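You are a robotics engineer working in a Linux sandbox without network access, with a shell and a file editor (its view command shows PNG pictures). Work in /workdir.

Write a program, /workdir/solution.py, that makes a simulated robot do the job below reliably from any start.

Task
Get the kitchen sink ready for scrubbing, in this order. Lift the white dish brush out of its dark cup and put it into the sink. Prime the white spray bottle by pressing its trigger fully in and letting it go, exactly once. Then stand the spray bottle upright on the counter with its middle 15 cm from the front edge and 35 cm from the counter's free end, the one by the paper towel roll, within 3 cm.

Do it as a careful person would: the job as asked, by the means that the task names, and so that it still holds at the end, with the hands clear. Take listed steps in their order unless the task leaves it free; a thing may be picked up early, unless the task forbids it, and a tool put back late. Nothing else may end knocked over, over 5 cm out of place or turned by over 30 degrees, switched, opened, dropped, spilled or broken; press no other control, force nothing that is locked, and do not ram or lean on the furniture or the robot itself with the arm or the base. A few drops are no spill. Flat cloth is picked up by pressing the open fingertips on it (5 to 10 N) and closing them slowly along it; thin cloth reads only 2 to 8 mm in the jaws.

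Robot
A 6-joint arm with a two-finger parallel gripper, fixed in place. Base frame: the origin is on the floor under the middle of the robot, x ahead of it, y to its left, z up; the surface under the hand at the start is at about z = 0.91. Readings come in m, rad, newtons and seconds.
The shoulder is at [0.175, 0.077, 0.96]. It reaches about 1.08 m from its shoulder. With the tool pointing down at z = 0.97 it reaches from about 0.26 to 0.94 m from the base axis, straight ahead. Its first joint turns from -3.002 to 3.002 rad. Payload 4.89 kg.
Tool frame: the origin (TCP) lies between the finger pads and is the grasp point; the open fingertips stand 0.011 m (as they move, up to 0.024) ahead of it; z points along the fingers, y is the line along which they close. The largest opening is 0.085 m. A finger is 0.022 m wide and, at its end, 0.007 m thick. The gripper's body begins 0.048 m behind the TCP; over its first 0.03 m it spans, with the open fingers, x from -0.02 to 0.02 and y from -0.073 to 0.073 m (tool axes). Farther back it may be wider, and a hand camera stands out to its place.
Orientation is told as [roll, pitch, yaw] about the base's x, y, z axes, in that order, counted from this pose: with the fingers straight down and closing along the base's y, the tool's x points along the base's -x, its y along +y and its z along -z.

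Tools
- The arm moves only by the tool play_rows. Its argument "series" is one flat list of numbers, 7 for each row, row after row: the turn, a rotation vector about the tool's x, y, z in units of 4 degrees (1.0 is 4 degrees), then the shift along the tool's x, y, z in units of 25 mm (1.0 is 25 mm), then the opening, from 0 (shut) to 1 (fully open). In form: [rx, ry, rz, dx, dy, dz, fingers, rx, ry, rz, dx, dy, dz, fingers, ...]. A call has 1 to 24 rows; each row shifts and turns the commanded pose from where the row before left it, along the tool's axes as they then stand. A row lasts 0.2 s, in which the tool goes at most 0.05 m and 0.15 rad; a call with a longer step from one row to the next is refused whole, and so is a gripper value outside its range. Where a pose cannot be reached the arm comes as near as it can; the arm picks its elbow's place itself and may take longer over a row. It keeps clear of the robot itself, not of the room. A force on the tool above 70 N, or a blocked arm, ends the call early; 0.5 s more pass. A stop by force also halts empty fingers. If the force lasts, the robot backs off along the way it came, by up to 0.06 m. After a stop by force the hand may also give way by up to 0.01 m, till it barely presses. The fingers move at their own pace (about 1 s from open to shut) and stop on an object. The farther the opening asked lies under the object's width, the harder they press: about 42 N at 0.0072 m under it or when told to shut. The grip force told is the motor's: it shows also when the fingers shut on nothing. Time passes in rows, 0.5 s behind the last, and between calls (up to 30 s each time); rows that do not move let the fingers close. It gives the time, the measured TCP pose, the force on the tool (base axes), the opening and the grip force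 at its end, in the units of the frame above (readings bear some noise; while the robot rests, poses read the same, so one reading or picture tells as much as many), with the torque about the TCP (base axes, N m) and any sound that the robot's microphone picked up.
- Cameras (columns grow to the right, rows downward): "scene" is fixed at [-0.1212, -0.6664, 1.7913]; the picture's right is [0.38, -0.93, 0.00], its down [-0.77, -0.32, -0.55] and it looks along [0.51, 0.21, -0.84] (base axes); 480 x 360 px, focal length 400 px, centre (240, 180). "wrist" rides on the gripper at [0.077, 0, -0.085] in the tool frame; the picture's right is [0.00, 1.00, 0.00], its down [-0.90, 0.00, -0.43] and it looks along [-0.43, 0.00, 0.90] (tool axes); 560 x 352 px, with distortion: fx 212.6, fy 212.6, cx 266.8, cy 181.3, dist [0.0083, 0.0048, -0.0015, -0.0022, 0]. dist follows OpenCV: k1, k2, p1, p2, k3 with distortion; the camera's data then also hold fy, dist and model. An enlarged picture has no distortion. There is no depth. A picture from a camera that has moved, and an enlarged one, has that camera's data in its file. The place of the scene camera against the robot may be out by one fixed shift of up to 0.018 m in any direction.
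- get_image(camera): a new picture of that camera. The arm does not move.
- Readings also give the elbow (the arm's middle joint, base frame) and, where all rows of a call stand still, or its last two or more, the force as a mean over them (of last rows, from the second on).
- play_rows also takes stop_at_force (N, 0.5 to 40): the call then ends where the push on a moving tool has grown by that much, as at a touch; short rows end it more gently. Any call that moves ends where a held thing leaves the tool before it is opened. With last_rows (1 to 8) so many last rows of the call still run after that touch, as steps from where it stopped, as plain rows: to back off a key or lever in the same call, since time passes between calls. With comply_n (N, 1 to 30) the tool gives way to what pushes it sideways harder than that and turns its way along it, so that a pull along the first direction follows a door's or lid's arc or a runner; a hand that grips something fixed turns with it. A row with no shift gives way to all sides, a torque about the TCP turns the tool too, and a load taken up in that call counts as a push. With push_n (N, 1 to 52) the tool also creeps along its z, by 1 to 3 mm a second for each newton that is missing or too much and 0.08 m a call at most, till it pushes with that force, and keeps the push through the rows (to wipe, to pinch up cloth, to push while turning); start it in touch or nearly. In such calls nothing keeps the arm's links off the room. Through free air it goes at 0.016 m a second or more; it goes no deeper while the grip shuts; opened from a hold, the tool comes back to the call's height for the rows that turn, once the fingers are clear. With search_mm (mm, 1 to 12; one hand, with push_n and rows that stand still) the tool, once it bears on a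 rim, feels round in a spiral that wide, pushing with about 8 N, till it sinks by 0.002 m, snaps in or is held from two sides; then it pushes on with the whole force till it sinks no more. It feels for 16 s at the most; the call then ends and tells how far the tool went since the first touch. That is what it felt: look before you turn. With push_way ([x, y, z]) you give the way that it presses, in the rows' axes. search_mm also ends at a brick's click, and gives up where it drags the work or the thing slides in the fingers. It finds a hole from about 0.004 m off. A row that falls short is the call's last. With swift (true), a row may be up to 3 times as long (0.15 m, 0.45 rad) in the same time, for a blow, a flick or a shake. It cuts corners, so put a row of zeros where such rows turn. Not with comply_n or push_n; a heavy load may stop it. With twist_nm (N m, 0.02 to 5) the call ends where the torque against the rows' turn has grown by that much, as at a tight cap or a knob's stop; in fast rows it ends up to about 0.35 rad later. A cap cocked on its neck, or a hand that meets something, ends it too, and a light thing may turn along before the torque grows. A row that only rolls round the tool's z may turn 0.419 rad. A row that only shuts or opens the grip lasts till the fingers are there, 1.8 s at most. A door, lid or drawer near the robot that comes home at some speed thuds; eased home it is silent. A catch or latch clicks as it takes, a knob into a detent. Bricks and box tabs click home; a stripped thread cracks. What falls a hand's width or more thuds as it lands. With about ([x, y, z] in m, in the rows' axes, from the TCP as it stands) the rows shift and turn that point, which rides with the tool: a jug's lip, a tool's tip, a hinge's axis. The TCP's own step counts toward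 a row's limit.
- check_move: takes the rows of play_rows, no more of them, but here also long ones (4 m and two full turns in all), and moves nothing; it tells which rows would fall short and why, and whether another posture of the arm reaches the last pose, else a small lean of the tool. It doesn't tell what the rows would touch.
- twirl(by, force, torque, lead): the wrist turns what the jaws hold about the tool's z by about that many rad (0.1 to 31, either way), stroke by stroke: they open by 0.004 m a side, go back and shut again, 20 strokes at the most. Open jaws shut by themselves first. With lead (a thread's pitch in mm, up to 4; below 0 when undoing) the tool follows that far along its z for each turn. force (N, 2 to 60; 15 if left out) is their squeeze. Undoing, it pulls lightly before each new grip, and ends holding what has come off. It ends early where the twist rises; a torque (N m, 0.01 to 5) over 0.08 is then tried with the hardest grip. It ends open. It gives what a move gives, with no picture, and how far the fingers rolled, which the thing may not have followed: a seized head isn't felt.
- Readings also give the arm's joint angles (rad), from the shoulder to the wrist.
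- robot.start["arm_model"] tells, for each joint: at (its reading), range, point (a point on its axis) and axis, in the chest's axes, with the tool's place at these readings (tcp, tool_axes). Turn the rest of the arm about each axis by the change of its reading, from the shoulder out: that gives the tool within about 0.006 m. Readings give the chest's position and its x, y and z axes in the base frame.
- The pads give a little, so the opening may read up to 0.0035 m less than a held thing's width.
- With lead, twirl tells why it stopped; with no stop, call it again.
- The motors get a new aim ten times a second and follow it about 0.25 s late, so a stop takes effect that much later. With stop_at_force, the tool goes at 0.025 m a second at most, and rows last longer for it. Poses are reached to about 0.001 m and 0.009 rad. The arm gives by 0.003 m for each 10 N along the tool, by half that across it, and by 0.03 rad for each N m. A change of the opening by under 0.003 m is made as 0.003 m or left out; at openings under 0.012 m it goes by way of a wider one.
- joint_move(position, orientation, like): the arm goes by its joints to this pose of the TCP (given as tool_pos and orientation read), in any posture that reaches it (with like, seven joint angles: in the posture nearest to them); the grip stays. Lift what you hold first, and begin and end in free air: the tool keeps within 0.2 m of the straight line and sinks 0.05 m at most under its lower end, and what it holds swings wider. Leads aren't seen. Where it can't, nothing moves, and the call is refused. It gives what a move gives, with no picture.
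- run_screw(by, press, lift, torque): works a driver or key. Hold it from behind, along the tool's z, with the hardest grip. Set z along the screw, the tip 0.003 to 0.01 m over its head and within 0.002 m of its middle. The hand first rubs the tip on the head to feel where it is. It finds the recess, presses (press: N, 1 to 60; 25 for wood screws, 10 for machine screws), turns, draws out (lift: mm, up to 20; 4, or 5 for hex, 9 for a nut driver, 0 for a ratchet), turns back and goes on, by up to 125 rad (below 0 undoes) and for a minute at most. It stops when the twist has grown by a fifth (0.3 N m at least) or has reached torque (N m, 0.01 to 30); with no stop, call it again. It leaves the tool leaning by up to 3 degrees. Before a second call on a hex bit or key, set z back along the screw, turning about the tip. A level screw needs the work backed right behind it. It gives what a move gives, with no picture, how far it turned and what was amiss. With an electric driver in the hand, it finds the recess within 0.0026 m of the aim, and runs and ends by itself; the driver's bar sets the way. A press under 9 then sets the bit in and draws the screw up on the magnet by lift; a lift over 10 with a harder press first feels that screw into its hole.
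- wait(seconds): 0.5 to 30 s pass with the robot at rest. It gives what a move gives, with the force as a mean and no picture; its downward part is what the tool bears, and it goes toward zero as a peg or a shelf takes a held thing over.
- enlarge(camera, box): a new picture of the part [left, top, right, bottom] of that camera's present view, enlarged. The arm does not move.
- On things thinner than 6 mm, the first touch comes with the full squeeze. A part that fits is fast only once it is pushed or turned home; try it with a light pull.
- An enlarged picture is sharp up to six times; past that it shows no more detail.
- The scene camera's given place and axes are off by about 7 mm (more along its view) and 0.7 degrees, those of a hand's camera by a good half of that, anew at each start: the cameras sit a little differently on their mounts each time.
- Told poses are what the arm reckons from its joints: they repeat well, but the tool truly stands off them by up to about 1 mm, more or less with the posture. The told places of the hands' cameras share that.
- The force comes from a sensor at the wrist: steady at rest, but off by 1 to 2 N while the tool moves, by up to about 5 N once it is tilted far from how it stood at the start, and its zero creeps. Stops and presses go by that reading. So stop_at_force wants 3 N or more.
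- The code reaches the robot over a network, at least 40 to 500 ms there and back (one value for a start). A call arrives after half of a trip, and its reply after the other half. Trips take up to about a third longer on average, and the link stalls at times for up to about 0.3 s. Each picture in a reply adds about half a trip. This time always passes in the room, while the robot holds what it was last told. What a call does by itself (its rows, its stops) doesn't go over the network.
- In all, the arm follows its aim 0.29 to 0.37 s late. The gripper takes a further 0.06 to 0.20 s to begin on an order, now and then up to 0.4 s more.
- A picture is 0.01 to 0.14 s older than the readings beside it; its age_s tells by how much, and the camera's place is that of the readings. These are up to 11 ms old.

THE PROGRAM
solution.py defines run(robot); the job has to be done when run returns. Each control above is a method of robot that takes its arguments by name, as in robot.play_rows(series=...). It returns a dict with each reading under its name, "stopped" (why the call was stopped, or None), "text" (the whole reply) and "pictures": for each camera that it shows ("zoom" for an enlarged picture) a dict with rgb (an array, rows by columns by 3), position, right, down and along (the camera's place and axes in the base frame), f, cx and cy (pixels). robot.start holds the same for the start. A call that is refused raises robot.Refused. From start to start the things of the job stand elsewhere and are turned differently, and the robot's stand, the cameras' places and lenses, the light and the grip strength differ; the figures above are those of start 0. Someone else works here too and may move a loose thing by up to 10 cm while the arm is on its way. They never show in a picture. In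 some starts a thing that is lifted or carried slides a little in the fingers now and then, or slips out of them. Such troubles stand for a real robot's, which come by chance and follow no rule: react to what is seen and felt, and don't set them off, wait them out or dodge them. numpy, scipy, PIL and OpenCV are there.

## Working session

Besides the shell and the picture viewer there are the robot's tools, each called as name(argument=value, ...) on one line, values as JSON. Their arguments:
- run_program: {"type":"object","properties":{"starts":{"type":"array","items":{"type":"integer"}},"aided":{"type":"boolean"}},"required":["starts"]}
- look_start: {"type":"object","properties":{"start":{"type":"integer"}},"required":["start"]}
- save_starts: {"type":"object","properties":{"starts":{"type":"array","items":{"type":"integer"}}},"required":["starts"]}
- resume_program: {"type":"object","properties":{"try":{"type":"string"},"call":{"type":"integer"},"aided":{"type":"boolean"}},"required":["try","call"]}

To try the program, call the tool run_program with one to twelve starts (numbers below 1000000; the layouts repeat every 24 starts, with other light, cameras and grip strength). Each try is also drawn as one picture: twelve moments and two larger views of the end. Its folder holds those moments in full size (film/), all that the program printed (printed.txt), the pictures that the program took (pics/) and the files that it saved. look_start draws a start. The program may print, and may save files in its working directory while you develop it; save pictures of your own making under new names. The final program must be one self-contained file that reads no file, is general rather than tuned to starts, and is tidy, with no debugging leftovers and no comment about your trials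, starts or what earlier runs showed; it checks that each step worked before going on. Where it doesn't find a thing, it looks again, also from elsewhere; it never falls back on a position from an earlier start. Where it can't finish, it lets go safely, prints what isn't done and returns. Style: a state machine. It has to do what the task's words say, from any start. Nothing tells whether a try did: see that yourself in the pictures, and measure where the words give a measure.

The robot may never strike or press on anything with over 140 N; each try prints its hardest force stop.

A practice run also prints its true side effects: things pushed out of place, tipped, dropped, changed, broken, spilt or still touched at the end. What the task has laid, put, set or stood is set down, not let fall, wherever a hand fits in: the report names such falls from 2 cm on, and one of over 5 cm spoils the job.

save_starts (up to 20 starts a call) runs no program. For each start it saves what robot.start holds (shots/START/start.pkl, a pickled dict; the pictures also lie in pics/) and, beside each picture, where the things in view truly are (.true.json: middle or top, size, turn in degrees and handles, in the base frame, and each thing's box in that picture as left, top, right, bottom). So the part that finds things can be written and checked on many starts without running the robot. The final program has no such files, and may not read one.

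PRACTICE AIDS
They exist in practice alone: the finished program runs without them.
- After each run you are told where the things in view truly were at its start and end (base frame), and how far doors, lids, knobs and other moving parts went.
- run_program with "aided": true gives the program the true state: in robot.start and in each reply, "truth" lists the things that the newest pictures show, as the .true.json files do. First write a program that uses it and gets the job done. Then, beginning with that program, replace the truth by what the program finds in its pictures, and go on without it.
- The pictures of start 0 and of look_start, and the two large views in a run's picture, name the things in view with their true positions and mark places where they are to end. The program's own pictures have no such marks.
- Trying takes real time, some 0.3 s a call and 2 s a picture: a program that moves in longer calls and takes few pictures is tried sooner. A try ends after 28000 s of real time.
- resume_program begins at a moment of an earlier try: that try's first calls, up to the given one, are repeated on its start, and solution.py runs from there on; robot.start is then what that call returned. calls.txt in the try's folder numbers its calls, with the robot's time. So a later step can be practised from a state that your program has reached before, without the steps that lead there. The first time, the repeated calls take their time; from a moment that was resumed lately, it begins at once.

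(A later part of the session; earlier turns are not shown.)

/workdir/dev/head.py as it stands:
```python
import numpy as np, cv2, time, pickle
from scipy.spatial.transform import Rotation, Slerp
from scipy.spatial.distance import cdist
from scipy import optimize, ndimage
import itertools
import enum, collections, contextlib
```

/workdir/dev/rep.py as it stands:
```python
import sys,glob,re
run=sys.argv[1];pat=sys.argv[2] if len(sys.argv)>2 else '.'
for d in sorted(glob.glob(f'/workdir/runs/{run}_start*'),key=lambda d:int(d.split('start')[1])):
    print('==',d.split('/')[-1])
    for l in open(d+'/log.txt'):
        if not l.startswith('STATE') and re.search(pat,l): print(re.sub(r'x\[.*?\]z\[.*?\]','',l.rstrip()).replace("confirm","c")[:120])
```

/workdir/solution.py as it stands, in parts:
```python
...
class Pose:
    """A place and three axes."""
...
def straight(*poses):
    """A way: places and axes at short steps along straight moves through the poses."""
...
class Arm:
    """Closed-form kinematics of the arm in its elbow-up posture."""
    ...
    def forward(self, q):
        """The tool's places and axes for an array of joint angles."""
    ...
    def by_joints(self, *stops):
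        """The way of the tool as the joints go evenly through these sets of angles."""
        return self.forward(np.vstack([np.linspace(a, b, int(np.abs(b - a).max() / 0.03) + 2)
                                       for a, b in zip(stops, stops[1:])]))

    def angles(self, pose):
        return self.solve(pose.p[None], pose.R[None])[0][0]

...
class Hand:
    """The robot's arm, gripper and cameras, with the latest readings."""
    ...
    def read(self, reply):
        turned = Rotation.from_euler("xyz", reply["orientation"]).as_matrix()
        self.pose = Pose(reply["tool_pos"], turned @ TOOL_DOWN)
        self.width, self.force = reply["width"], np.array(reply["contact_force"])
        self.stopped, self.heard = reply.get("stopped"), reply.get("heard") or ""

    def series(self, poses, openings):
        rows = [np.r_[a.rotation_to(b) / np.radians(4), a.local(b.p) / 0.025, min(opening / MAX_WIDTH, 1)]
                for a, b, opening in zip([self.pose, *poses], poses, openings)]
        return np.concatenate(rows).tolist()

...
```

run_program(starts=[15,16,18,19,21,22,23], aided=true)

```text
start 15: the program ran to its end; ended at 140 s after 73 calls; force stops 0; side effects: none; picture: runs/030_start15/film.png
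truly, at the start (base frame, m): dish brush middle [0.43, -0.577, 1.044], turned -146.0 degrees; kitchen sink middle [0.166, -0.795, 0.826], turned -45.0 degrees; spray bottle trigger middle [0.464, -0.356, 1.135], turned to -0.0 degrees (shut 0.0, open 20.0); spray bottle middle [0.49, -0.33, 1.045], turned 45.0 degrees; kitchen counter top [0.431, -0.346, 0.91], turned -45.0 degrees; chili jar middle [0.486, -0.735, 1.25], turned -148.0 degrees; thyme jar middle [0.533, -0.688, 1.25], turned -103.0 degrees; ginger jar middle [0.44, -0.781, 1.25], turned -168.0 degrees; cinnamon jar middle [0.58, -0.641, 1.25], turned -145.0 degrees; brush cup middle [0.469, -0.6, 0.96], turned -45.0 degrees; nutmeg jar middle [0.393, -0.828, 1.25], turned -134.0 degrees
truly, at the end (base frame, m): dish brush middle [0.257, -0.692, 0.771], turned -120.0 degrees; kitchen sink middle [0.166, -0.795, 0.826], turned -45.0 degrees; spray bottle trigger middle [0.309, -0.476, 1.135], turned to -0.0 degrees (shut 0.0, open 20.0); spray bottle middle [0.334, -0.449, 1.045], turned 48.0 degrees; kitchen counter top [0.431, -0.346, 0.91], turned -45.0 degrees
truly, parts that move: spray bottle trigger turns from 0 (shut) to 20 (open) degrees: -0 at the start, -0 to 20 on the way, -0 at the end; faucet spout turns from -35 (shut) to 35 (open) degrees: 0 at the start, 0 to 0 on the way, 0 at the end; faucet lever turns from 0 (shut) to 30 (open) degrees: -0 at the start, -0 to -0 on the way, -0 at the end

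start 16: the program ran to its end; ended at 198 s after 104 calls; force stops 0; side effects: none; picture: runs/030_start16/film.png
truly, at the start (base frame, m): dish brush middle [0.394, -0.613, 1.044], turned -146.0 degrees; kitchen sink middle [0.131, -0.831, 0.826], turned -45.0 degrees; spray bottle trigger middle [0.38, -0.342, 1.135], turned to -0.0 degrees (shut 0.0, open 20.0); spray bottle middle [0.406, -0.316, 1.045], turned 45.0 degrees; kitchen counter top [0.396, -0.382, 0.91], turned -45.0 degrees
truly, at the end (base frame, m): dish brush middle [0.225, -0.728, 0.771], turned -120.0 degrees; kitchen sink middle [0.131, -0.831, 0.826], turned -45.0 degrees; spray bottle trigger middle [0.275, -0.505, 1.135], turned to -0.0 degrees (shut 0.0, open 20.0); spray bottle middle [0.301, -0.479, 1.045], turned 44.0 degrees; kitchen counter top [0.396, -0.382, 0.91], turned -45.0 degrees; cinnamon jar middle [0.544, -0.677, 1.25], turned -145.0 degrees; turmeric jar middle [0.591, -0.63, 1.25], turned -156.0 degrees; thyme jar middle [0.498, -0.723, 1.25], turned -103.0 degrees; paper towel roll middle [0.629, -0.457, 1.058], turned -45.0 degrees; dish soap bottle middle [0.543, -0.572, 1.035], turned -75.0 degrees
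truly, parts that move: spray bottle trigger turns from 0 (shut) to 20 (open) degrees: -0 at the start, -0 to 20 on the way, -0 at the end; faucet spout turns from -35 (shut) to 35 (open) degrees: 0 at the start, 0 to 0 on the way, 0 at the end; faucet lever turns from 0 (shut) to 30 (open) degrees: -0 at the start, -0 to -0 on the way, -0 at the end
While standing the spray bottle in its place: stopped in row 9: the force on the tool changed by as much as was asked; the commanded pose now lies on the row's line, as far along as the tool got

start 18: the program ran to its end; ended at 165 s after 73 calls; force stops 0; side effects: none; picture: runs/030_start18/film.png
truly, at the start (base frame, m): dish brush middle [0.43, -0.577, 1.044], turned -146.0 degrees; kitchen sink middle [0.166, -0.795, 0.826], turned -45.0 degrees; spray bottle trigger middle [0.45, -0.381, 1.135], turned to -0.0 degrees (shut 0.0, open 20.0); spray bottle middle [0.476, -0.355, 1.045], turned 45.0 degrees; kitchen counter top [0.431, -0.346, 0.91], turned -45.0 degrees; faucet spout middle [0.251, -0.876, 1.049], turned to 0.0 degrees (shut -35.0, open 35.0)
truly, at the end (base frame, m): dish brush middle [0.202, -0.822, 0.771], turned -179.0 degrees; kitchen sink middle [0.166, -0.795, 0.826], turned -45.0 degrees; spray bottle trigger middle [0.317, -0.468, 1.135], turned to -0.0 degrees (shut 0.0, open 20.0); spray bottle middle [0.342, -0.441, 1.045], turned 48.0 degrees; kitchen counter top [0.431, -0.346, 0.91], turned -45.0 degrees; cinnamon jar middle [0.58, -0.641, 1.25], turned -145.0 degrees; turmeric jar middle [0.626, -0.595, 1.25], turned -156.0 degrees; thyme jar middle [0.533, -0.688, 1.25], turned -103.0 degrees
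truly, parts that move: spray bottle trigger turns from 0 (shut) to 20 (open) degrees: -0 at the start, -0 to 20 on the way, -0 at the end; faucet spout turns from -35 (shut) to 35 (open) degrees: 0 at the start, 0 to 0 on the way, 0 at the end; faucet lever turns from 0 (shut) to 30 (open) degrees: -0 at the start, -0 to -0 on the way, -0 at the end; top counter drawer slides from 0 (shut) to 359 (open) mm: 0 at the start, 0 to 0 on the way, 0 at the end; left sink door turns from 0 (shut) to 90 (open) degrees: 0 at the start, 0 to 0 on the way, 0 at the end

start 19: the program ran to its end; ended at 150 s after 73 calls; force stops 0; side effects: none; picture: runs/030_start19/film.png
truly, at the start (base frame, m): dish brush middle [0.712, -0.155, 1.044], turned -101.0 degrees; kitchen sink middle [0.68, -0.495, 0.826], turned 0.0 degrees; spray bottle trigger middle [0.558, -0.009, 1.135], turned to -0.0 degrees (shut 0.0, open 20.0); spray bottle middle [0.558, 0.028, 1.045], turned 90.0 degrees; kitchen counter top [0.55, 0.01, 0.91], turned 0.0 degrees; paper towel roll middle [0.768, 0.121, 1.058], turned 0.0 degrees; dish soap bottle middle [0.789, -0.02, 1.035], turned -30.0 degrees; oregano jar middle [0.863, 0.038, 1.25], turned -121.0 degrees; turmeric jar middle [0.863, -0.028, 1.25], turned -111.0 degrees; cumin jar middle [0.863, 0.104, 1.25], turned -88.0 degrees; cinnamon jar middle [0.863, -0.094, 1.25], turned -100.0 degrees; paprika jar middle [0.863, 0.17, 1.25], turned -52.0 degrees; paper towel stand middle [0.766, 0.12, 1.075], turned -160.0 degrees; thyme jar middle [0.863, -0.16, 1.25], turned -58.0 degrees; brush cup middle [0.756, -0.143, 0.96], turned 0.0 degrees; chili jar middle [0.863, -0.226, 1.25], turned -103.0 degrees
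truly, at the end (base frame, m): dish brush middle [0.718, -0.493, 0.771], turned -135.0 degrees; kitchen sink middle [0.68, -0.495, 0.826], turned 0.0 degrees; spray bottle trigger middle [0.548, -0.162, 1.135], turned to -0.0 degrees (shut 0.0, open 20.0); spray bottle middle [0.548, -0.125, 1.045], turned 89.0 degrees; kitchen counter top [0.55, 0.01, 0.91], turned 0.0 degrees
truly, parts that move: spray bottle trigger turns from 0 (shut) to 20 (open) degrees: -0 at the start, -0 to 20 on the way, -0 at the end; faucet spout turns from -35 (shut) to 35 (open) degrees: 0 at the start, 0 to 0 on the way, 0 at the end; faucet lever turns from 0 (shut) to 30 (open) degrees: -0 at the start, -0 to -0 on the way, -0 at the end; top counter drawer slides from 0 (shut) to 359 (open) mm: 0 at the start, 0 to 0 on the way, 0 at the end; left sink door turns from 0 (shut) to 90 (open) degrees: 0 at the start, 0 to 0 on the way, 0 at the end

start 21: the program ran to its end; ended at 135 s after 71 calls; force stops 0; side effects: none; picture: runs/030_start21/film.png
truly, at the start (base frame, m): dish brush middle [0.394, -0.542, 1.044], turned -146.0 degrees; kitchen sink middle [0.131, -0.76, 0.826], turned -45.0 degrees; spray bottle trigger middle [0.419, -0.31, 1.135], turned to -0.0 degrees (shut 0.0, open 20.0); spray bottle middle [0.445, -0.284, 1.045], turned 45.0 degrees; kitchen counter top [0.396, -0.311, 0.91], turned -45.0 degrees; paper towel roll middle [0.629, -0.386, 1.058], turned -45.0 degrees; paprika jar middle [0.731, -0.419, 1.25], turned -97.0 degrees; cumin jar middle [0.684, -0.466, 1.25], turned -133.0 degrees; oregano jar middle [0.638, -0.513, 1.25], turned -166.0 degrees; paper towel stand middle [0.627, -0.385, 1.075], turned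 155.0 degrees; dish soap bottle middle [0.543, -0.501, 1.035], turned -75.0 degrees; turmeric jar middle [0.591, -0.559, 1.25], turned -156.0 degrees; cinnamon jar middle [0.544, -0.606, 1.25], turned -145.0 degrees
truly, at the end (base frame, m): dish brush middle [0.179, -0.787, 0.771], turned 149.0 degrees; kitchen sink middle [0.131, -0.76, 0.826], turned -45.0 degrees; spray bottle trigger middle [0.276, -0.431, 1.135], turned to -0.0 degrees (shut 0.0, open 20.0); spray bottle middle [0.302, -0.405, 1.045], turned 45.0 degrees; kitchen counter top [0.396, -0.311, 0.91], turned -45.0 degrees
truly, parts that move: spray bottle trigger turns from 0 (shut) to 20 (open) degrees: -0 at the start, -0 to 20 on the way, -0 at the end; faucet spout turns from -35 (shut) to 35 (open) degrees: 0 at the start, 0 to 0 on the way, 0 at the end; faucet lever turns from 0 (shut) to 30 (open) degrees: -0 at the start, -0 to -0 on the way, -0 at the end

start 22: the program ran to its end; ended at 152 s after 72 calls; force stops 0; side effects: none; picture: runs/030_start22/film.png
truly, at the start (base frame, m): dish brush middle [0.394, -0.613, 1.044], turned -146.0 degrees; kitchen sink middle [0.131, -0.831, 0.826], turned -45.0 degrees; spray bottle trigger middle [0.4, -0.402, 1.135], turned to -0.0 degrees (shut 0.0, open 20.0); spray bottle middle [0.426, -0.376, 1.045], turned 45.0 degrees; kitchen counter top [0.396, -0.382, 0.91], turned -45.0 degrees; paper towel roll middle [0.629, -0.457, 1.058], turned -45.0 degrees; paprika jar middle [0.731, -0.49, 1.25], turned -97.0 degrees; cumin jar middle [0.684, -0.537, 1.25], turned -133.0 degrees; oregano jar middle [0.638, -0.583, 1.25], turned -166.0 degrees
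truly, at the end (base frame, m): dish brush middle [0.163, -0.858, 0.771], turned 180.0 degrees; kitchen sink middle [0.131, -0.831, 0.826], turned -45.0 degrees; spray bottle trigger middle [0.279, -0.506, 1.135], turned to -0.0 degrees (shut 0.0, open 20.0); spray bottle middle [0.305, -0.48, 1.045], turned 45.0 degrees; kitchen counter top [0.396, -0.382, 0.91], turned -45.0 degrees; cinnamon jar middle [0.544, -0.677, 1.25], turned -145.0 degrees; turmeric jar middle [0.591, -0.63, 1.25], turned -156.0 degrees; paper towel roll middle [0.629, -0.457, 1.058], turned -45.0 degrees; dish soap bottle middle [0.543, -0.572, 1.035], turned -75.0 degrees
truly, parts that move: spray bottle trigger turns from 0 (shut) to 20 (open) degrees: -0 at the start, -0 to 20 on the way, -0 at the end; faucet spout turns from -35 (shut) to 35 (open) degrees: 0 at the start, 0 to 0 on the way, 0 at the end; faucet lever turns from 0 (shut) to 30 (open) degrees: -0 at the start, -0 to -0 on the way, -0 at the end

start 23: the program ran to its end; ended at 128 s after 72 calls; force stops 0; side effects: none; picture: runs/030_start23/film.png
truly, at the start (base frame, m): dish brush middle [0.43, -0.577, 1.044], turned -146.0 degrees; kitchen sink middle [0.166, -0.795, 0.826], turned -45.0 degrees; spray bottle trigger middle [0.486, -0.392, 1.135], turned to -0.0 degrees (shut 0.0, open 20.0); spray bottle middle [0.512, -0.366, 1.045], turned 45.0 degrees; kitchen counter top [0.431, -0.346, 0.91], turned -45.0 degrees; paper towel roll middle [0.665, -0.422, 1.058], turned -45.0 degrees; turmeric jar middle [0.626, -0.595, 1.25], turned -156.0 degrees; dish soap bottle middle [0.579, -0.536, 1.035], turned -75.0 degrees; oregano jar middle [0.673, -0.548, 1.25], turned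 -166.0 degrees; cinnamon jar middle [0.58, -0.641, 1.25], turned -145.0 degrees; cumin jar middle [0.72, -0.501, 1.25], turned -133.0 degrees; thyme jar middle [0.533, -0.688, 1.25], turned -103.0 degrees
truly, at the end (base frame, m): dish brush middle [0.199, -0.825, 0.771], turned 180.0 degrees; kitchen sink middle [0.166, -0.795, 0.826], turned -45.0 degrees; spray bottle trigger middle [0.314, -0.471, 1.135], turned to -0.0 degrees (shut 0.0, open 20.0); spray bottle middle [0.34, -0.445, 1.045], turned 45.0 degrees; kitchen counter top [0.431, -0.346, 0.91], turned -45.0 degrees; cinnamon jar middle [0.58, -0.641, 1.25], turned -145.0 degrees; turmeric jar middle [0.626, -0.595, 1.25], turned -156.0 degrees
truly, parts that move: spray bottle trigger turns from 0 (shut) to 20 (open) degrees: -0 at the start, -0 to 20 on the way, -0 at the end; faucet spout turns from -35 (shut) to 35 (open) degrees: 0 at the start, 0 to 0 on the way, 0 at the end; faucet lever turns from 0 (shut) to 30 (open) degrees: -0 at the start, -0 to -0 on the way, -0 at the end; top counter drawer slides from 0 (shut) to 359 (open) mm: 0 at the start, 0 to 0 on the way, 0 at the end
```

```bash
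cd /workdir && python3 dev/rep.py 030 'press|let out|TROUBLE|kitchen|touched|gripped|laid|CHECK'; echo; python3 dev/rep.py 030 . | sed -n '/start16/,/start18/p'
```

```text
== 030_start15
kitchen {'front': 0.69, 'end': 0.27, 'rim': 0.72} goal err [ 2.  -6.2  0. ]
gripped 0.032 [1.3, 0.3, 4.5]
touched 0.011 [0.7, 0.7, 1.9] 0.032
laid brush [0.168,-0.576,-0.14] 1.782 0.916
pressed 0.051 [2.2, -1.4, 2.6] click
let out 0.085 [0.9, -2.1, 2.1]
gripped 0.024 [0.9, -0.2, 1.1]
touched 0.000 [0.1, -0.6, -5.4] 0.024
== 030_start16
kitchen {'front': 0.74, 'end': 0.18, 'rim': 1.05} goal err [ 2.  -3.6  0. ]
gripped 0.032 [-1.7, 1.8, -0.5]
touched 0.010 [0.1, 0.8, 0.1] 0.032
laid brush [0.172,-0.577,-0.131] 1.845 0.936
pressed 0.052 [0.4, 1.7, 2.9] click
let out 0.085 [0.4, 1.6, -0.1]
gripped 0.024 [-1.0, -0.5, 0.2]
TROUBLE stopped in row 9: the force on the tool changed by as much as was asked; the commanded pose now lies on the row'
CHECK would fall short: row 10, 11, 12, 13, 14, 15, 16, 17, 18, 19, 20, 21, 22, 23, 24 (row 10:  [-1.35, -0.75, 2.0, 1.8
CHECK would fall short: row 10, 11, 12, 13, 14, 15, 16, 17, 18, 19, 20, 21, 22, 23, 24 (row 10:  [-1.35, -0.75, 2.0, 1.8
CHECK would fall short: row 11, 12, 13, 14, 15, 16, 17, 18, 19, 20, 21, 22, 23, 24 (row 11: the  [-1.35, -0.75, 2.0, 1.8
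CHECK would fall short: row 10, 11, 12, 13, 14, 15, 16, 17, 18, 19, 20, 21, 22, 23, 24 (row 10:  [-1.35, -0.75, 2.0, 1.8
CHECK would fall short: row 10, 11, 12, 13, 14, 15, 16, 17, 18, 19, 20, 21, 22, 23, 24 (row 10:  [-1.35, -0.75, 2.0, 1.8
CHECK would fall short: row 10, 11, 12, 13, 14, 16, 17, 18, 19, 20, 21, 22, 23, 24 (row 10: the  [-1.35, -0.75, 2.0, 1.8
CHECK would fall short: row 11, 12, 13, 14, 15, 16, 17, 18, 19, 20, 21, 22, 23, 24 (row 11: the  [-1.47, -0.82, 2.04, 1.
CHECK would fall short: row 11, 12, 13, 14, 15, 16, 17, 18, 19, 20, 21, 22, 23, 24 (row 11: the  [-1.47, -0.82, 2.04, 1.
gripped 0.024 [0.1, 0.3, 0.7]
touched -0.000 [0.1, -0.2, -6.2] 0.024
== 030_start18
kitchen {'front': 0.73, 'end': 0.39, 'rim': 0.71} goal err [1.3 1.5 0. ]
gripped 0.032 [0.1, -6.8, -6.2]
touched 0.013 [2.2, -3.2, -1.9] 0.032
laid brush [0.283,-0.625,-0.126] 1.844 0.980
pressed 0.051 [4.9, -2.5, -3.2] click
let out 0.085 [4.8, -3.2, -3.1]
gripped 0.024 [1.4, 0.6, 0.3]
touched 0.000 [-0.5, -0.2, -5.6] 0.024
== 030_start19
kitchen {'front': 0.74, 'end': 0.39, 'rim': 1.02} goal err [-1.6 -3.   0. ]
gripped 0.033 [-0.3, -0.7, -1.2]
touched 0.011 [-1.1, -1.2, 2.7] 0.032
laid brush [0.274,-0.631,-0.128] 1.872 0.948
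pressed 0.052 [-2.6, -2.9, 2.0] click
let out 0.085 [-2.9, -3.2, 3.4]
gripped 0.024 [-0.4, 0.5, 0.6]
touched -0.000 [-1.6, 0.1, -5.0] 0.024
== 030_start21
kitchen {'front': 0.7, 'end': 0.25, 'rim': 1.05} goal err [ 0.5 -1.   0. ]
gripped 0.033 [-0.5, 2.5, 1.3]
touched 0.011 [0.0, 0.0, 0.5] 0.032
laid brush [0.275,-0.626,-0.126] 1.771 0.970
pressed 0.051 [0.2, -2.0, 0.4] click
let out 0.085 [0.6, -2.0, 0.4]
gripped 0.024 [0.1, -0.8, -0.2]
touched -0.000 [-0.2, -0.2, -5.6] 0.024
== 030_start22
kitchen {'front': 0.73, 'end': 0.25, 'rim': 0.97} goal err [ 3.5 -1.1  0. ]
gripped 0.032 [3.8, 2.8, -3.1]
touched 0.011 [1.0, -0.3, 1.3] 0.032
laid brush [0.284,-0.628,-0.128] 1.822 0.946
pressed 0.051 [2.2, -1.1, 0.4] click
let out 0.085 [2.3, -2.8, -3.7]
gripped 0.024 [0.0, -0.3, -0.4]
touched 0.000 [-0.6, 0.1, -5.4] 0.024
== 030_start23
kitchen {'front': 0.72, 'end': 0.23, 'rim': 0.96} goal err [ 3.9 -4.3  0. ]
gripped 0.032 [0.2, -2.2, -0.9]
touched 0.012 [0.0, -0.7, -0.2] 0.032
laid brush [0.282,-0.632,-0.123] 1.859 0.974
pressed 0.051 [0.2, -1.4, -1.5] click
let out 0.085 [0.2, -2.4, -2.0]
gripped 0.024 [0.3, -1.0, -0.1]
touched -0.000 [-0.3, -0.4, -7.3] 0.024

== 030_start16
kitchen {'front': 0.74, 'end': 0.18, 'rim': 1.05} goal err [ 2.  -3.6  0. ]
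brush [0.273,-0.4,0.227] 1.638 0.739
grasp [0.268,-0.405,0.225] 11
c brush [0.273,-0.4,0.227] 0.806 0.479
c brush [0.273,-0.4,0.227] 0.636 0.411
gripped 0.032 [-1.7, 1.8, -0.5]
place [0.171,-0.59,-0.132]
touched 0.010 [0.1, 0.8, 0.1] 0.032
laid brush [0.172,-0.577,-0.131] 1.845 0.936
bottle [0.112, -0.165] yaw -0 e[1, 2, 0] 0.883
grasp [0.11,-0.18,0.204] 0.035
c bottle [0.108, -0.164] yaw 0 e[0, -2, 0] 0.874
  joint bottle [0.112, -0.165] yaw 0 e[0, 2, 1] 0.868
c bottle [0.109, -0.164] yaw -1 e[0, -1, 0] 0.797
  joint bottle [0.112, -0.165] yaw 0 e[0, 2, 1] 0.847
pressed 0.052 [0.4, 1.7, 2.9] click
let out 0.085 [0.4, 1.6, -0.1]
c bottle [0.107, -0.163] yaw -0 e[0, -4, 0] 0.867
grasp [0.112,-0.165,0.254] 0.035
c bottle [0.11, -0.162] yaw -1 e[-1, 0, 0] 0.929
  joint bottle [0.11, -0.163] yaw -0 e[0, 0, 1] 0.891
c bottle [0.11, -0.162] yaw -1 e[-1, 0, 0] 0.885
  joint bottle [0.11, -0.163] yaw -1 e[0, 0, 1] 0.872
gripped 0.024 [-1.0, -0.5, 0.2]
lifted 0.024 [-0.1, -0.2, -8.3]
TROUBLE stopped in row 9: the force on the tool changed by as much as was asked; the commanded pose now lies on the row'
CHECK would fall short: row 10, 11, 12, 13, 14, 15, 16, 17, 18, 19, 20, 21, 22, 23, 24 (row 10:  [-1.35, -0.75, 2.0, 1.8
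CHECK would fall short: row 10, 11, 12, 13, 14, 15, 16, 17, 18, 19, 20, 21, 22, 23, 24 (row 10:  [-1.35, -0.75, 2.0, 1.8
CHECK would fall short: row 11, 12, 13, 14, 15, 16, 17, 18, 19, 20, 21, 22, 23, 24 (row 11: the  [-1.35, -0.75, 2.0, 1.8
CHECK would fall short: row 10, 11, 12, 13, 14, 15, 16, 17, 18, 19, 20, 21, 22, 23, 24 (row 10:  [-1.35, -0.75, 2.0, 1.8
CHECK would fall short: row 10, 11, 12, 13, 14, 15, 16, 17, 18, 19, 20, 21, 22, 23, 24 (row 10:  [-1.35, -0.75, 2.0, 1.8
CHECK would fall short: row 10, 11, 12, 13, 14, 16, 17, 18, 19, 20, 21, 22, 23, 24 (row 10: the  [-1.35, -0.75, 2.0, 1.8
CHECK would fall short: row 11, 12, 13, 14, 15, 16, 17, 18, 19, 20, 21, 22, 23, 24 (row 11: the  [-1.47, -0.82, 2.04, 1.
CHECK would fall short: row 11, 12, 13, 14, 15, 16, 17, 18, 19, 20, 21, 22, 23, 24 (row 11: the  [-1.47, -0.82, 2.04, 1.
bottle [0.115, -0.193] yaw -1 e[1, 0, 0] 0.855
grasp [0.115,-0.193,0.254] 0.035
c bottle [0.112, -0.192] yaw 2 e[-1, -3, 0] 0.902
  joint bottle [0.114, -0.193] yaw -0 e[0, 0, 1] 0.858
c bottle [0.113, -0.192] yaw 0 e[-1, -1, 0] 0.901
  joint bottle [0.114, -0.193] yaw -0 e[0, 0, 1] 0.863
gripped 0.024 [0.1, 0.3, 0.7]
lifted 0.024 [0.1, 0.3, -8.6]
touched -0.000 [0.1, -0.2, -6.2] 0.024
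c bottle [0.152, -0.354] yaw -0 e[0, 1, 0] 0.940
c bottle [0.154, -0.355] yaw -1 e[1, 2, 0] 0.876
  joint bottle [0.153, -0.355] yaw -0 e[0, 1, 1] 0.903
== 030_start18
```

View /workdir/runs/030_start16/film.png

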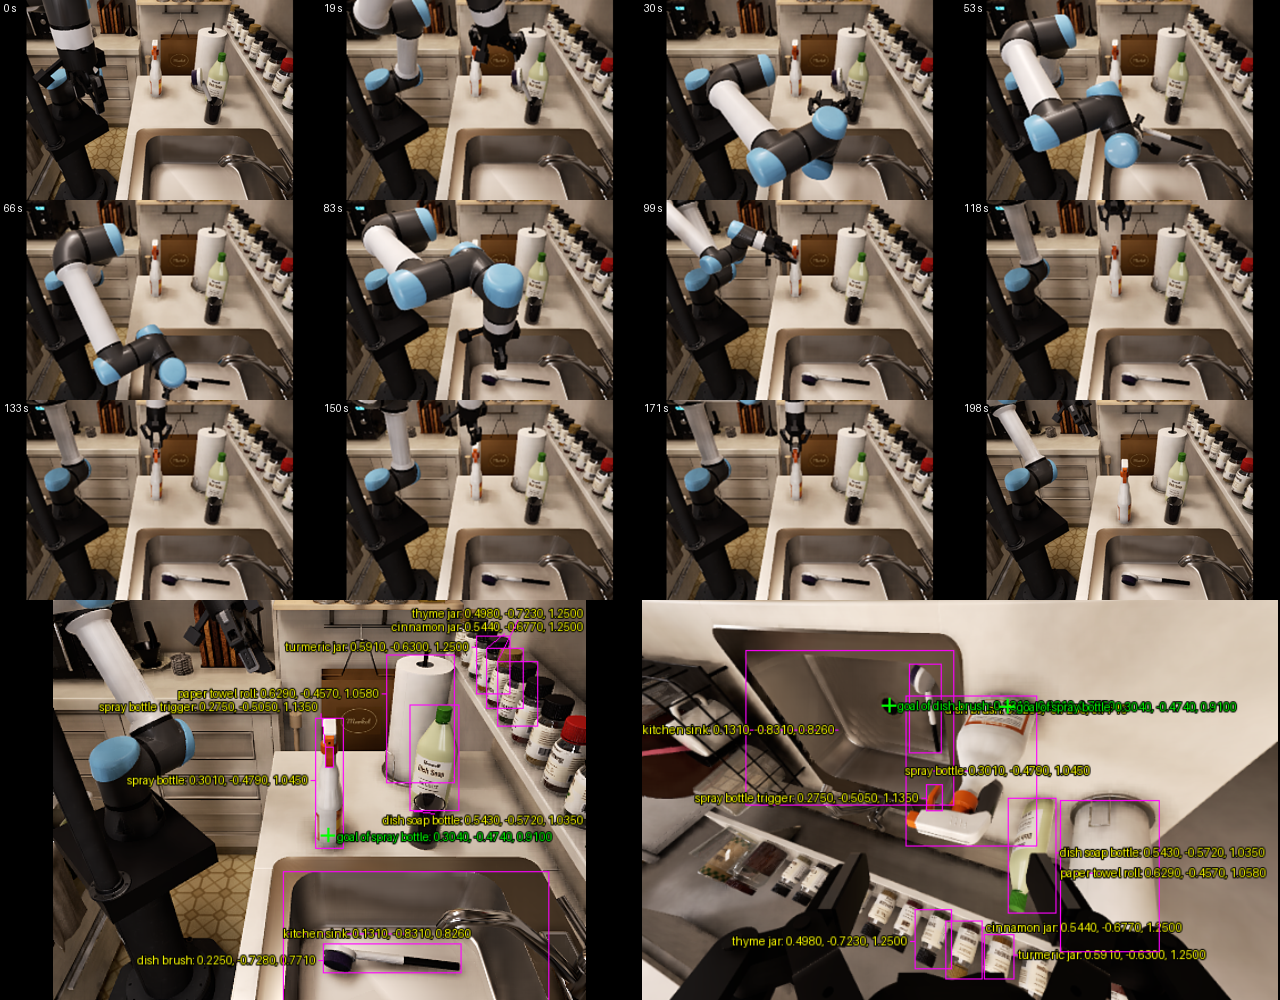

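```bash
cd /workdir && awk '$1>120 && $1<150' runs/030_start16/reads.txt | cut -c1-260; grep -n -i "mov\|slid\|slip" runs/030_start16/*.txt | cut -c1-200 | head; ls runs/030_start16 | head -50
```

```text
122.6 [ 0.11  -0.163  0.254] 0.0553 [0.1 0.1 0.2] None [] {'dish b': [0.274, -0.586, -0.139], 'spray ': [0.11, -0.165, 0.135], 'dish s': [0.388, -0.251, 0.125], 'brush ': [0.356, -0.372, 0.05]}
124.7 [ 0.11  -0.163  0.254] 0.0553 [-0.3  0.3  0.2] None [] {'dish b': [0.274, -0.586, -0.139], 'spray ': [0.11, -0.165, 0.135], 'dish s': [0.388, -0.251, 0.125], 'brush ': [0.356, -0.372, 0.05]}
128.2 [ 0.11  -0.163  0.254] 0.0241 [-1.  -0.5  0.2] None [] {'dish b': [0.274, -0.586, -0.139], 'spray ': [0.11, -0.165, 0.135], 'dish s': [0.388, -0.251, 0.125], 'brush ': [0.356, -0.372, 0.05]}
130.2 [ 0.11  -0.163  0.272] 0.0241 [-0.1 -0.2 -8.3] None [] {'dish b': [0.274, -0.586, -0.139], 'spray ': [0.11, -0.165, 0.153], 'dish s': [0.388, -0.251, 0.125], 'brush ': [0.356, -0.372, 0.05]}
132.9 [ 0.118 -0.194  0.273] 0.0252 [-0.7  0.8  0. ] stopped in row 9: the force on the tool changed by as much as was asked; the commanded pose now lies on the row's line, as far along as the tool got [] {'dish b': [0.274, -0.586, -0.139], 'spray ': [0.116, -
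134.3 [ 0.117 -0.194  0.273] 0.0241 [-0.2  0.6  0.1] stopped in row 3: the force on the tool changed by as much as was asked; the commanded pose now lies on the row's line, as far along as the tool got [] {'dish b': [0.274, -0.586, -0.139], 'spray ': [0.116, -
137.3 [ 0.117 -0.194  0.273] 0.0601 [0.1 0.4 0. ] None [] {'dish b': [0.274, -0.586, -0.139], 'spray ': [0.115, -0.195, 0.135], 'dish s': [0.388, -0.251, 0.125], 'brush ': [0.356, -0.372, 0.05]}
140.6 [ 0.117 -0.194  0.352] 0.0601 [ 0.1  0.4 -0.4] None [] {'dish b': [0.274, -0.586, -0.139], 'spray ': [0.115, -0.195, 0.135], 'dish s': [0.388, -0.251, 0.125], 'brush ': [0.356, -0.372, 0.05]}
142.1 [ 0.117 -0.194  0.352] 0.0852 [ 0.3  0.1 -0.5] None [] {'dish b': [0.274, -0.586, -0.139], 'spray ': [0.115, -0.195, 0.135], 'dish s': [0.388, -0.251, 0.125], 'brush ': [0.356, -0.372, 0.05]}
146.3 [ 0.091 -0.31   0.359] 0.0852 [ 0.4  0.5 -0.8] None [] {'dish b': [0.274, -0.586, -0.139], 'spray ': [0.115, -0.195, 0.135], 'dish s': [0.388, -0.251, 0.125], 'brush ': [0.356, -0.372, 0.05]}
runs/030_start16/calls.txt:1:1 1.9 s check_move
runs/030_start16/calls.txt:4:4 5.9 s check_move
runs/030_start16/calls.txt:7:7 8.5 s check_move
runs/030_start16/calls.txt:10:10 12.4 s check_move
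runs/030_start16/calls.txt:13:13 18.7 s check_move
runs/030_start16/calls.txt:22:22 47.8 s check_move
runs/030_start16/calls.txt:28:28 66.0 s check_move
runs/030_start16/calls.txt:31:31 71.5 s check_move
runs/030_start16/calls.txt:34:34 76.4 s check_move
runs/030_start16/calls.txt:37:37 83.3 s check_move
calls.txt
film
film.png
log.txt
ov01.jpg
ov02.jpg
ov03.jpg
ov04.jpg
ov05.jpg
ov06.jpg
ov07.jpg
ov08.jpg
ov09.jpg
ov10.jpg
ov11.jpg
ov12.jpg
ov13.jpg
ov14.jpg
ov15.jpg
ov16.jpg
ov17.jpg
ov18.jpg
ov19.jpg
pics
printed.txt
reads.txt
solution.py
v01.pkl
v02.pkl
v03.pkl
v04.pkl
v05.pkl
v06.pkl
v07.pkl
v08.pkl
v09.pkl
v10.pkl
v11.pkl
v12.pkl
v13.pkl
v14.pkl
v15.pkl
v16.pkl
v17.pkl
v18.pkl
v19.pkl
```

```bash
cd /workdir && cat > dev/mv.py <<'EOF'
import glob,re,ast,numpy as np,sys
# report where loose things jumped in the truth logs
for d in sorted(glob.glob('/workdir/runs/0[23]*_start*/reads.txt')):
    first={};out=[]
    for l in open(d):
        m=re.search(r"\{.*\}",l)
        if not m: continue
        t=ast.literal_eval(m.group(0))
        for k,v in t.items():
            if k in('brush ','dish s'):
                first.setdefault(k,v)
                if np.linalg.norm(np.subtract(v,first[k]))>0.01: out.append((l.split()[0],k,first[k],v));first[k]=v
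            elif float(l.split()[0])<(40 if k=='dish b' else 80):
                first.setdefault(k,v)
                if np.linalg.norm(np.subtract(v,first[k]))>0.01: out.append((l.split()[0],k,first[k],v));first[k]=v
    print(d.split('/')[-2],out[:2])
EOF
python3 dev/mv.py | cut -c1-220
```

```text
022_start10 []
022_start11 [('32.6', 'dish b', [0.312, -0.385, 0.134], [0.285, -0.388, 0.245]), ('34.0', 'dish b', [0.285, -0.388, 0.245], [0.283, -0.388, 0.258])]
022_start12 [('33.5', 'dish b', [0.312, -0.385, 0.134], [0.282, -0.389, 0.245]), ('34.9', 'dish b', [0.282, -0.389, 0.245], [0.279, -0.39, 0.259])]
022_start14 [('36.3', 'dish b', [0.312, -0.385, 0.134], [0.284, -0.388, 0.247]), ('37.7', 'dish b', [0.284, -0.388, 0.247], [0.282, -0.389, 0.258])]
022_start4 [('35.9', 'dish b', [0.312, -0.385, 0.134], [0.284, -0.386, 0.247]), ('37.2', 'dish b', [0.284, -0.386, 0.247], [0.281, -0.387, 0.258])]
022_start5 [('35.3', 'dish b', [0.312, -0.385, 0.134], [0.284, -0.398, 0.241])]
022_start6 []
022_start7 [('37.4', 'dish b', [0.313, -0.384, 0.134], [0.282, -0.393, 0.243])]
030_start15 []
030_start16 []
030_start18 []
030_start19 [('37.1', 'dish b', [0.312, -0.385, 0.134], [0.284, -0.389, 0.246]), ('38.7', 'dish b', [0.284, -0.389, 0.246], [0.282, -0.39, 0.26])]
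030_start21 [('33.2', 'dish b', [0.312, -0.385, 0.134], [0.284, -0.4, 0.236])]
030_start22 []
030_start23 [('32.3', 'dish b', [0.313, -0.384, 0.134], [0.285, -0.388, 0.245]), ('33.5', 'dish b', [0.285, -0.388, 0.245], [0.282, -0.389, 0.255])]
```

```bash
cd /workdir && grep -h CHECK runs/0[23]*_start*/log.txt | sed -e 's/would fall short: row [0-9, ]*//' | cut -c1-200 | sort | uniq -c | head -30; grep -c CHECK runs/0[23]*_start*/log.txt | grep -v ':0'; cat dev/fake.py | head -60; cat dev/lib.py
```

```text
      4 CHECK (row 10:  [-1.35, -0.75, 2.0, 1.81, 1.32, 0.07]
      1 CHECK (row 10: the  [-1.35, -0.75, 2.0, 1.81, 1.32, 0.07]
      1 CHECK (row 11: the  [-1.35, -0.75, 2.0, 1.81, 1.32, 0.07]
      2 CHECK (row 11: the  [-1.47, -0.82, 2.04, 1.79, 1.21, 0.03]
      1 CHECK (row 12: the arm  [-0.99, -0.7, 2.0, 1.89, 1.68, 0.05]
     19 STATE CHECK_BOTTLE
     19 STATE CHECK_BRUSH
runs/021_start13/log.txt:2
runs/021_start2/log.txt:2
runs/021_start20/log.txt:2
runs/021_start8/log.txt:2
runs/022_start10/log.txt:3
runs/022_start11/log.txt:2
runs/022_start12/log.txt:2
runs/022_start14/log.txt:2
runs/022_start4/log.txt:2
runs/022_start5/log.txt:2
runs/022_start6/log.txt:2
runs/022_start7/log.txt:2
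runs/030_start15/log.txt:2
runs/030_start16/log.txt:10
runs/030_start18/log.txt:2
runs/030_start19/log.txt:2
runs/030_start21/log.txt:2
runs/030_start22/log.txt:2
runs/030_start23/log.txt:2
from dv import *
import core
core.log=lambda *a:None
class FH:
    def __init__(s,arm,pose): s.arm,s.pose,s.width,s.opening=arm,pose,0.085,0.085
    def can_follow(s,w): return True
    def go(s,w,step,**k): s.pose=Pose(w[0][-1],w[1][-1])
    def move(s,g,step,**k): s.pose=g
def fakejob(s,seed=0):
    K,T=truthK(s);st=pickle.load(open(f'/workdir/shots/{s}/start.pkl','rb'));j=Job.__new__(Job)
    j.arm=Arm(st);j.hand=FH(j.arm,Pose(st['tool_pos'],Rotation.from_euler('xyz',st['orientation']).as_matrix()@TOOL_DOWN))
    j.rng=np.random.default_rng(seed);j.kitchen=K;c=T['spray bottle']['centre']
    j.bottle=Pose([*c[:2],0.91],K.R@turn(UP,-np.pi/2));j.soap=Pose(K.world([0.389,-0.25,0]),np.eye(3));j.cup=Pose(K.world([0.356,-0.373,0]),np.eye(3))
    j.brush=K@Pose([0.272,-0.399,0.225],axes([-0.23,-0.14,0.96],np.array([-0.95,0.25,-0.19])));j.held=None
    return j
import numpy as np, pickle, json
from scipy.spatial.transform import Rotation as Rot
R0=np.diag([-1.,1,-1])
def unit(v): v=np.asarray(v,float); return v/np.linalg.norm(v)
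def pose(r): return np.array(r['tool_pos']), Rot.from_euler('xyz',r['orientation']).as_matrix()@R0
def euler(R): return Rot.from_matrix(R@R0.T).as_euler('xyz')
def frame(z,x=None,y=None):
    z=unit(z)
    if x is not None:
        x=unit(np.asarray(x)-z*np.dot(x,z)); y=np.cross(z,x)
    else:
        y=unit(np.asarray(y)-z*np.dot(y,z)); x=np.cross(y,z)
    return np.column_stack([x,y,z])
class Arm:
    def __init__(s,start):
        m=start['arm_model']; idx=[0,1,3,4,5,6]
        s.idx=idx
        c=np.array(start['chest position'])
        s.q0=np.array(m['at'])[idx]; s.rng=np.array(m['range'])[idx]
        s.pt=np.array(m['point'])[idx]+c; s.ax=np.array([unit(m['axis'][i]) for i in idx])
        s.tcp=np.array(m['tcp'])+c; s.R=Rot.from_matrix(np.array(m['tool_axes']).T).as_matrix()
    def fk(s,q):
        R=np.eye(3);t=np.zeros(3);P=[];A=[]
        for i in range(6):
            P.append(R@s.pt[i]+t);A.append(R@s.ax[i])
            Q=Rot.from_rotvec(s.ax[i]*(q[i]-s.q0[i])).as_matrix()
            t=t+R@(s.pt[i]-Q@s.pt[i]);R=R@Q
        return R@s.tcp+t,R@s.R,np.array(P),np.array(A)
    def ik(s,p,R,q):
        q=np.array(q,float)
        for _ in range(100):
            pp,RR,P,A=s.fk(q)
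            e=np.r_[p-pp,0.3*Rot.from_matrix(R@RR.T).as_rotvec()]
            if np.linalg.norm(e)<2e-4: return q
            J=np.vstack([np.cross(A,pp-P).T,0.3*A.T])
            d=J.T@np.linalg.solve(J@J.T+1e-4*np.eye(6),e)
            q=np.clip(q+d*min(1,0.3/np.abs(d).max()),s.rng[:,0],s.rng[:,1])
        return None
class Bot:
    def __init__(s,robot):
        s.r=robot; s.last=robot.start; s.open=1.0
        s.arm=Arm(robot.start) if 'arm_model' in robot.start else None
    def rows(s,p0,Ra,p1,Rb,step=0.04,astep=0.13,n=None):
        rv=Rot.from_matrix(Ra.T@Rb).as_rotvec()
        n=n or max(1,int(np.ceil(max(np.linalg.norm(p1-p0)/step,np.linalg.norm(rv)/astep))))
        out=[];R=Ra
        for i in range(n):
            out.append([*(rv/n/np.radians(4)),*(R.T@(p1-p0)/n/0.025),s.open])
            R=R@Rot.from_rotvec(rv/n).as_matrix()
        return out
    def go(s,p,R=None,step=0.04,astep=0.13,**kw):
        p0,Ra=pose(s.last); R=Ra if R is None else R
        rows=s.rows(p0,Ra,np.array(p,float),R,step,astep)
        for i in range(0,len(rows),24):
            s.last=s.r.play_rows(series=[float(x) for r in rows[i:i+24] for x in r],**kw)
            if s.last['stopped']: print('STOP',s.last['stopped']);break
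        p1,R1=pose(s.last)
        print('go',np.round(p,3),'err',np.round((p1-p)*1000,1),np.round(np.degrees(Rot.from_matrix(R1@R.T).magnitude()),2),'q',s.last['joint angles'],'F',s.last['contact_force'],'w',s.last['width'])
        if 'out of reach' in s.last['text']: print(s.last['text']); raise SystemExit
        return s.last
    def grip(s,o,n=1,**kw):
        s.open=o
        s.last=s.r.play_rows(series=[0,0,0,0,0,0,o]*n,**kw); 
        print('grip',o,'w',s.last['width'],'ff',s.last['finger_force'],'F',s.last['contact_force'],s.last['ft_torque'])
        return s.last
def truth(r): return {t['name']:t for t in (r['truth']['things'] if isinstance(r['truth'],dict) else r['truth'])}
def project(c,P):
    d=np.asarray(P,float)-c['position']; z=d@c['along']
    x=d@c['right']/z;y=d@c['down']/z
    if 'dist' in c:
        k1,k2,p1,p2,k3=c['dist'];r2=x*x+y*y;g=1+k1*r2+k2*r2**2+k3*r2**3
        x,y=x*g+2*p1*x*y+p2*(r2+2*x*x),y*g+p1*(r2+2*y*y)+2*p2*x*y
    return np.stack([c['cx']+c['f']*x,c['cy']+c.get('fy',c['f'])*y],-1)
Z=np.array([0,0,1.])
CAM=np.array([0.077,0,-0.085]); CA=unit([-0.43,0,0.90])
def look_pose(cam,target,xhint):
    """tool pose so that wrist cam at cam looks at target"""
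    a=unit(np.asarray(target)-cam); C=frame(a,x=xhint)
    T=frame(CA,x=[1,0,0]); R=C@T.T
    return cam-R@CAM,R
def zoom_at(robot,P,half,camera='wrist',c=None):
    c=c or robot.get_image(camera=camera)['pictures'][camera]
    x,y=project(c,P); h,w=c['rgb'].shape[:2]
    hw=half*w/h
    return robot.enlarge(camera=camera,box=[int(max(0,x-hw)),int(max(0,y-half)),int(min(w,x+hw)),int(min(h,y+half))])['pictures']['zoom']
def loadpic(path):
    from PIL import Image
    c={k:(np.array(v) if isinstance(v,list) else v) for k,v in json.load(open(path+'.json')).items()}
    c['rgb']=np.array(Image.open(path+'.png').convert('RGB')); return c
def ortho(c,o,ex,ey,w,h,res):
    import cv2
    gx,gy=np.meshgrid(np.arange(w)*res,np.arange(h)*res)
    P=np.asarray(o)+gx[...,None]*ex+gy[...,None]*ey
    uv=project(c,P).astype(np.float32)
    return cv2.remap(c['rgb'],uv[...,0],uv[...,1],cv2.INTER_CUBIC)
def start_truth(s):
    T={}
    for c in('scene','wrist'):
        for t in json.load(open(f'/workdir/shots/{s%24}/pics/000_{c}.true.json'))['things']: T[t['name']]=t
    return T
def kframe(T):
    y=np.radians(T['kitchen sink']['yaw']);u=np.array([np.cos(y),np.sin(y),0]);v=np.array([-u[1],u[0],0])
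    o=np.array(T['kitchen sink']['centre'])-u*0.28+v*0.725;o[2]=0
    return o,u,v
def grid(c,o,ex,x0,x1,z0,z1,res,ey=Z,step=1):
    import cv2
    w=int(round((x1-x0)/res));h=int(round((z1-z0)/res))
    im=ortho(c,o+ex*x0+ey*z1,ex,-ey,w,h,res).copy(); g=im.copy()
    for x in np.arange(np.ceil(x0*100/step)*step,x1*100,step):
        px=int((x/100-x0)/res); cv2.line(g,(px,0),(px,h),(0,160,255),1); cv2.putText(im,'%d'%x,(px+1,10),0,0.35,(0,255,0));cv2.putText(g,'%d'%x,(px+1,10),0,0.35,(0,255,0))
    for z in np.arange(np.ceil(z0*100/step)*step,z1*100,step):
        py=int((z1-z/100)/res); cv2.line(g,(0,py),(w,py),(0,160,255),1); cv2.putText(im,'%d'%z,(0,py-1),0,0.35,(0,255,0));cv2.putText(g,'%d'%z,(0,py-1),0,0.35,(0,255,0))
    return cv2.addWeighted(im,0.5,g,0.5,0)
def ray(c,uv):
    import cv2
    uv=np.asarray(uv,float); sh=uv.shape[:-1]
    Km=np.array([[c['f'],0,c['cx']],[0,c.get('fy',c['f']),c['cy']],[0,0,1]])
    n=cv2.undistortPoints(uv.reshape(-1,1,2),Km,np.array(c.get('dist',np.zeros(5)),float)).reshape(*sh,2)
    d=n[...,:1]*c['right']+n[...,1:]*c['down']+c['along']
    return d/np.linalg.norm(d,axis=-1,keepdims=True)
def tri(obs):
    A=np.zeros((3,3));b=np.zeros(3)
    for c,uv in obs:
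        d=ray(c,uv);M=np.eye(3)-np.outer(d,d);A+=M;b+=M@c['position']
    return np.linalg.solve(A,b)
```

```bash
cd /workdir && awk '$2>140 && $2<156' runs/030_start16/calls.txt; awk '$1>140 && $1<160' runs/030_start16/reads.txt | cut -c1-70; ls runs/030_start16/pics | tr '\n' ' '
```

```text
67 140.6 s play_rows
68 142.1 s play_rows
69 142.3 s get_image
70 142.8 s get_image
71 143.4 s check_move
72 146.3 s play_rows
73 146.6 s enlarge
74 147.2 s check_move
75 147.5 s check_move
76 147.8 s check_move
77 148.2 s check_move
78 148.5 s check_move
79 148.8 s check_move
80 149.3 s check_move
81 149.9 s check_move
82 150.1 s check_move
83 153.5 s play_rows
84 154.0 s enlarge
85 154.7 s check_move
140.6 [ 0.117 -0.194  0.352] 0.0601 [ 0.1  0.4 -0.4] None [] {'dish b'
142.1 [ 0.117 -0.194  0.352] 0.0852 [ 0.3  0.1 -0.5] None [] {'dish b'
146.3 [ 0.091 -0.31   0.359] 0.0852 [ 0.4  0.5 -0.8] None [] {'dish b'
153.5 [-0.015 -0.185  0.336] 0.0852 [ 0.6  0.6 -0.8] None [] {'dish b'
159.2 [ 0.116 -0.194  0.333] 0.0852 [-0.2  0.4 -0.1] None [] {'dish b'
000_scene.json 000_scene.png 000_wrist.json 000_wrist.png 004_wrist.json 004_wrist.png 007_wrist.json 007_wrist.png 011_zoom.json 011_zoom.png 014_zoom.json 014_zoom.png 021_zoom.json 021_zoom.png 024_zoom.json 024_zoom.png 044_zoom.json 044_zoom.png 048_zoom.json 048_zoom.png 052_zoom.json 052_zoom.png 056_zoom.json 056_zoom.png 059_zoom.json 059_zoom.png 062_zoom.json 062_zoom.png 070_zoom.json 070_zoom.png 075_zoom.json 075_zoom.png 077_zoom.json 077_zoom.png 090_scene.json 090_scene.png 091_wrist.json 091_wrist.png 094_zoom.json 094_zoom.png 106_zoom.json 106_zoom.png 111_zoom.json 111_zoom.png 113_zoom.json 113_zoom.png 127_zoom.json 127_zoom.png 130_zoom.json 130_zoom.png 
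```

```bash
cd /workdir && (cat dev/head.py src/[a-e]_*.py; cat <<'EOF'
def run(robot):
    st=pickle.load(open('/workdir/shots/16/start.pkl','rb'))
    hand=Hand.__new__(Hand);hand.robot=robot;hand.read(robot.start);hand.opening=0.085;arm=hand.arm=Arm(st)
    q0=arm.angles(hand.pose);print(np.round(q0,2),robot.start['joint angles'])
    for q in ([-1.35,-0.75,2.0,1.81,1.32,0.07],[-1.47,-0.82,2.04,1.79,1.21,0.03]):
        p,R=arm.forward(np.array([q]));g=Pose(p[0],R[0])
        for way in (straight(hand.pose,g),arm.by_joints(q0,np.array(q))):
            picks = np.linspace(0, len(way[0]) - 1, 25).astype(int)[1:]
            poses = [Pose(way[0][i], way[1][i]) for i in picks]
            t=robot.check_move(series=hand.series(poses,[.085]*24))['text'];print(t[:600])
            for i in (0,7,9,11,23): print(i+1,np.round(arm.angles(poses[i]),2))
EOF
) > solution.py
```

```text
(no output)
```

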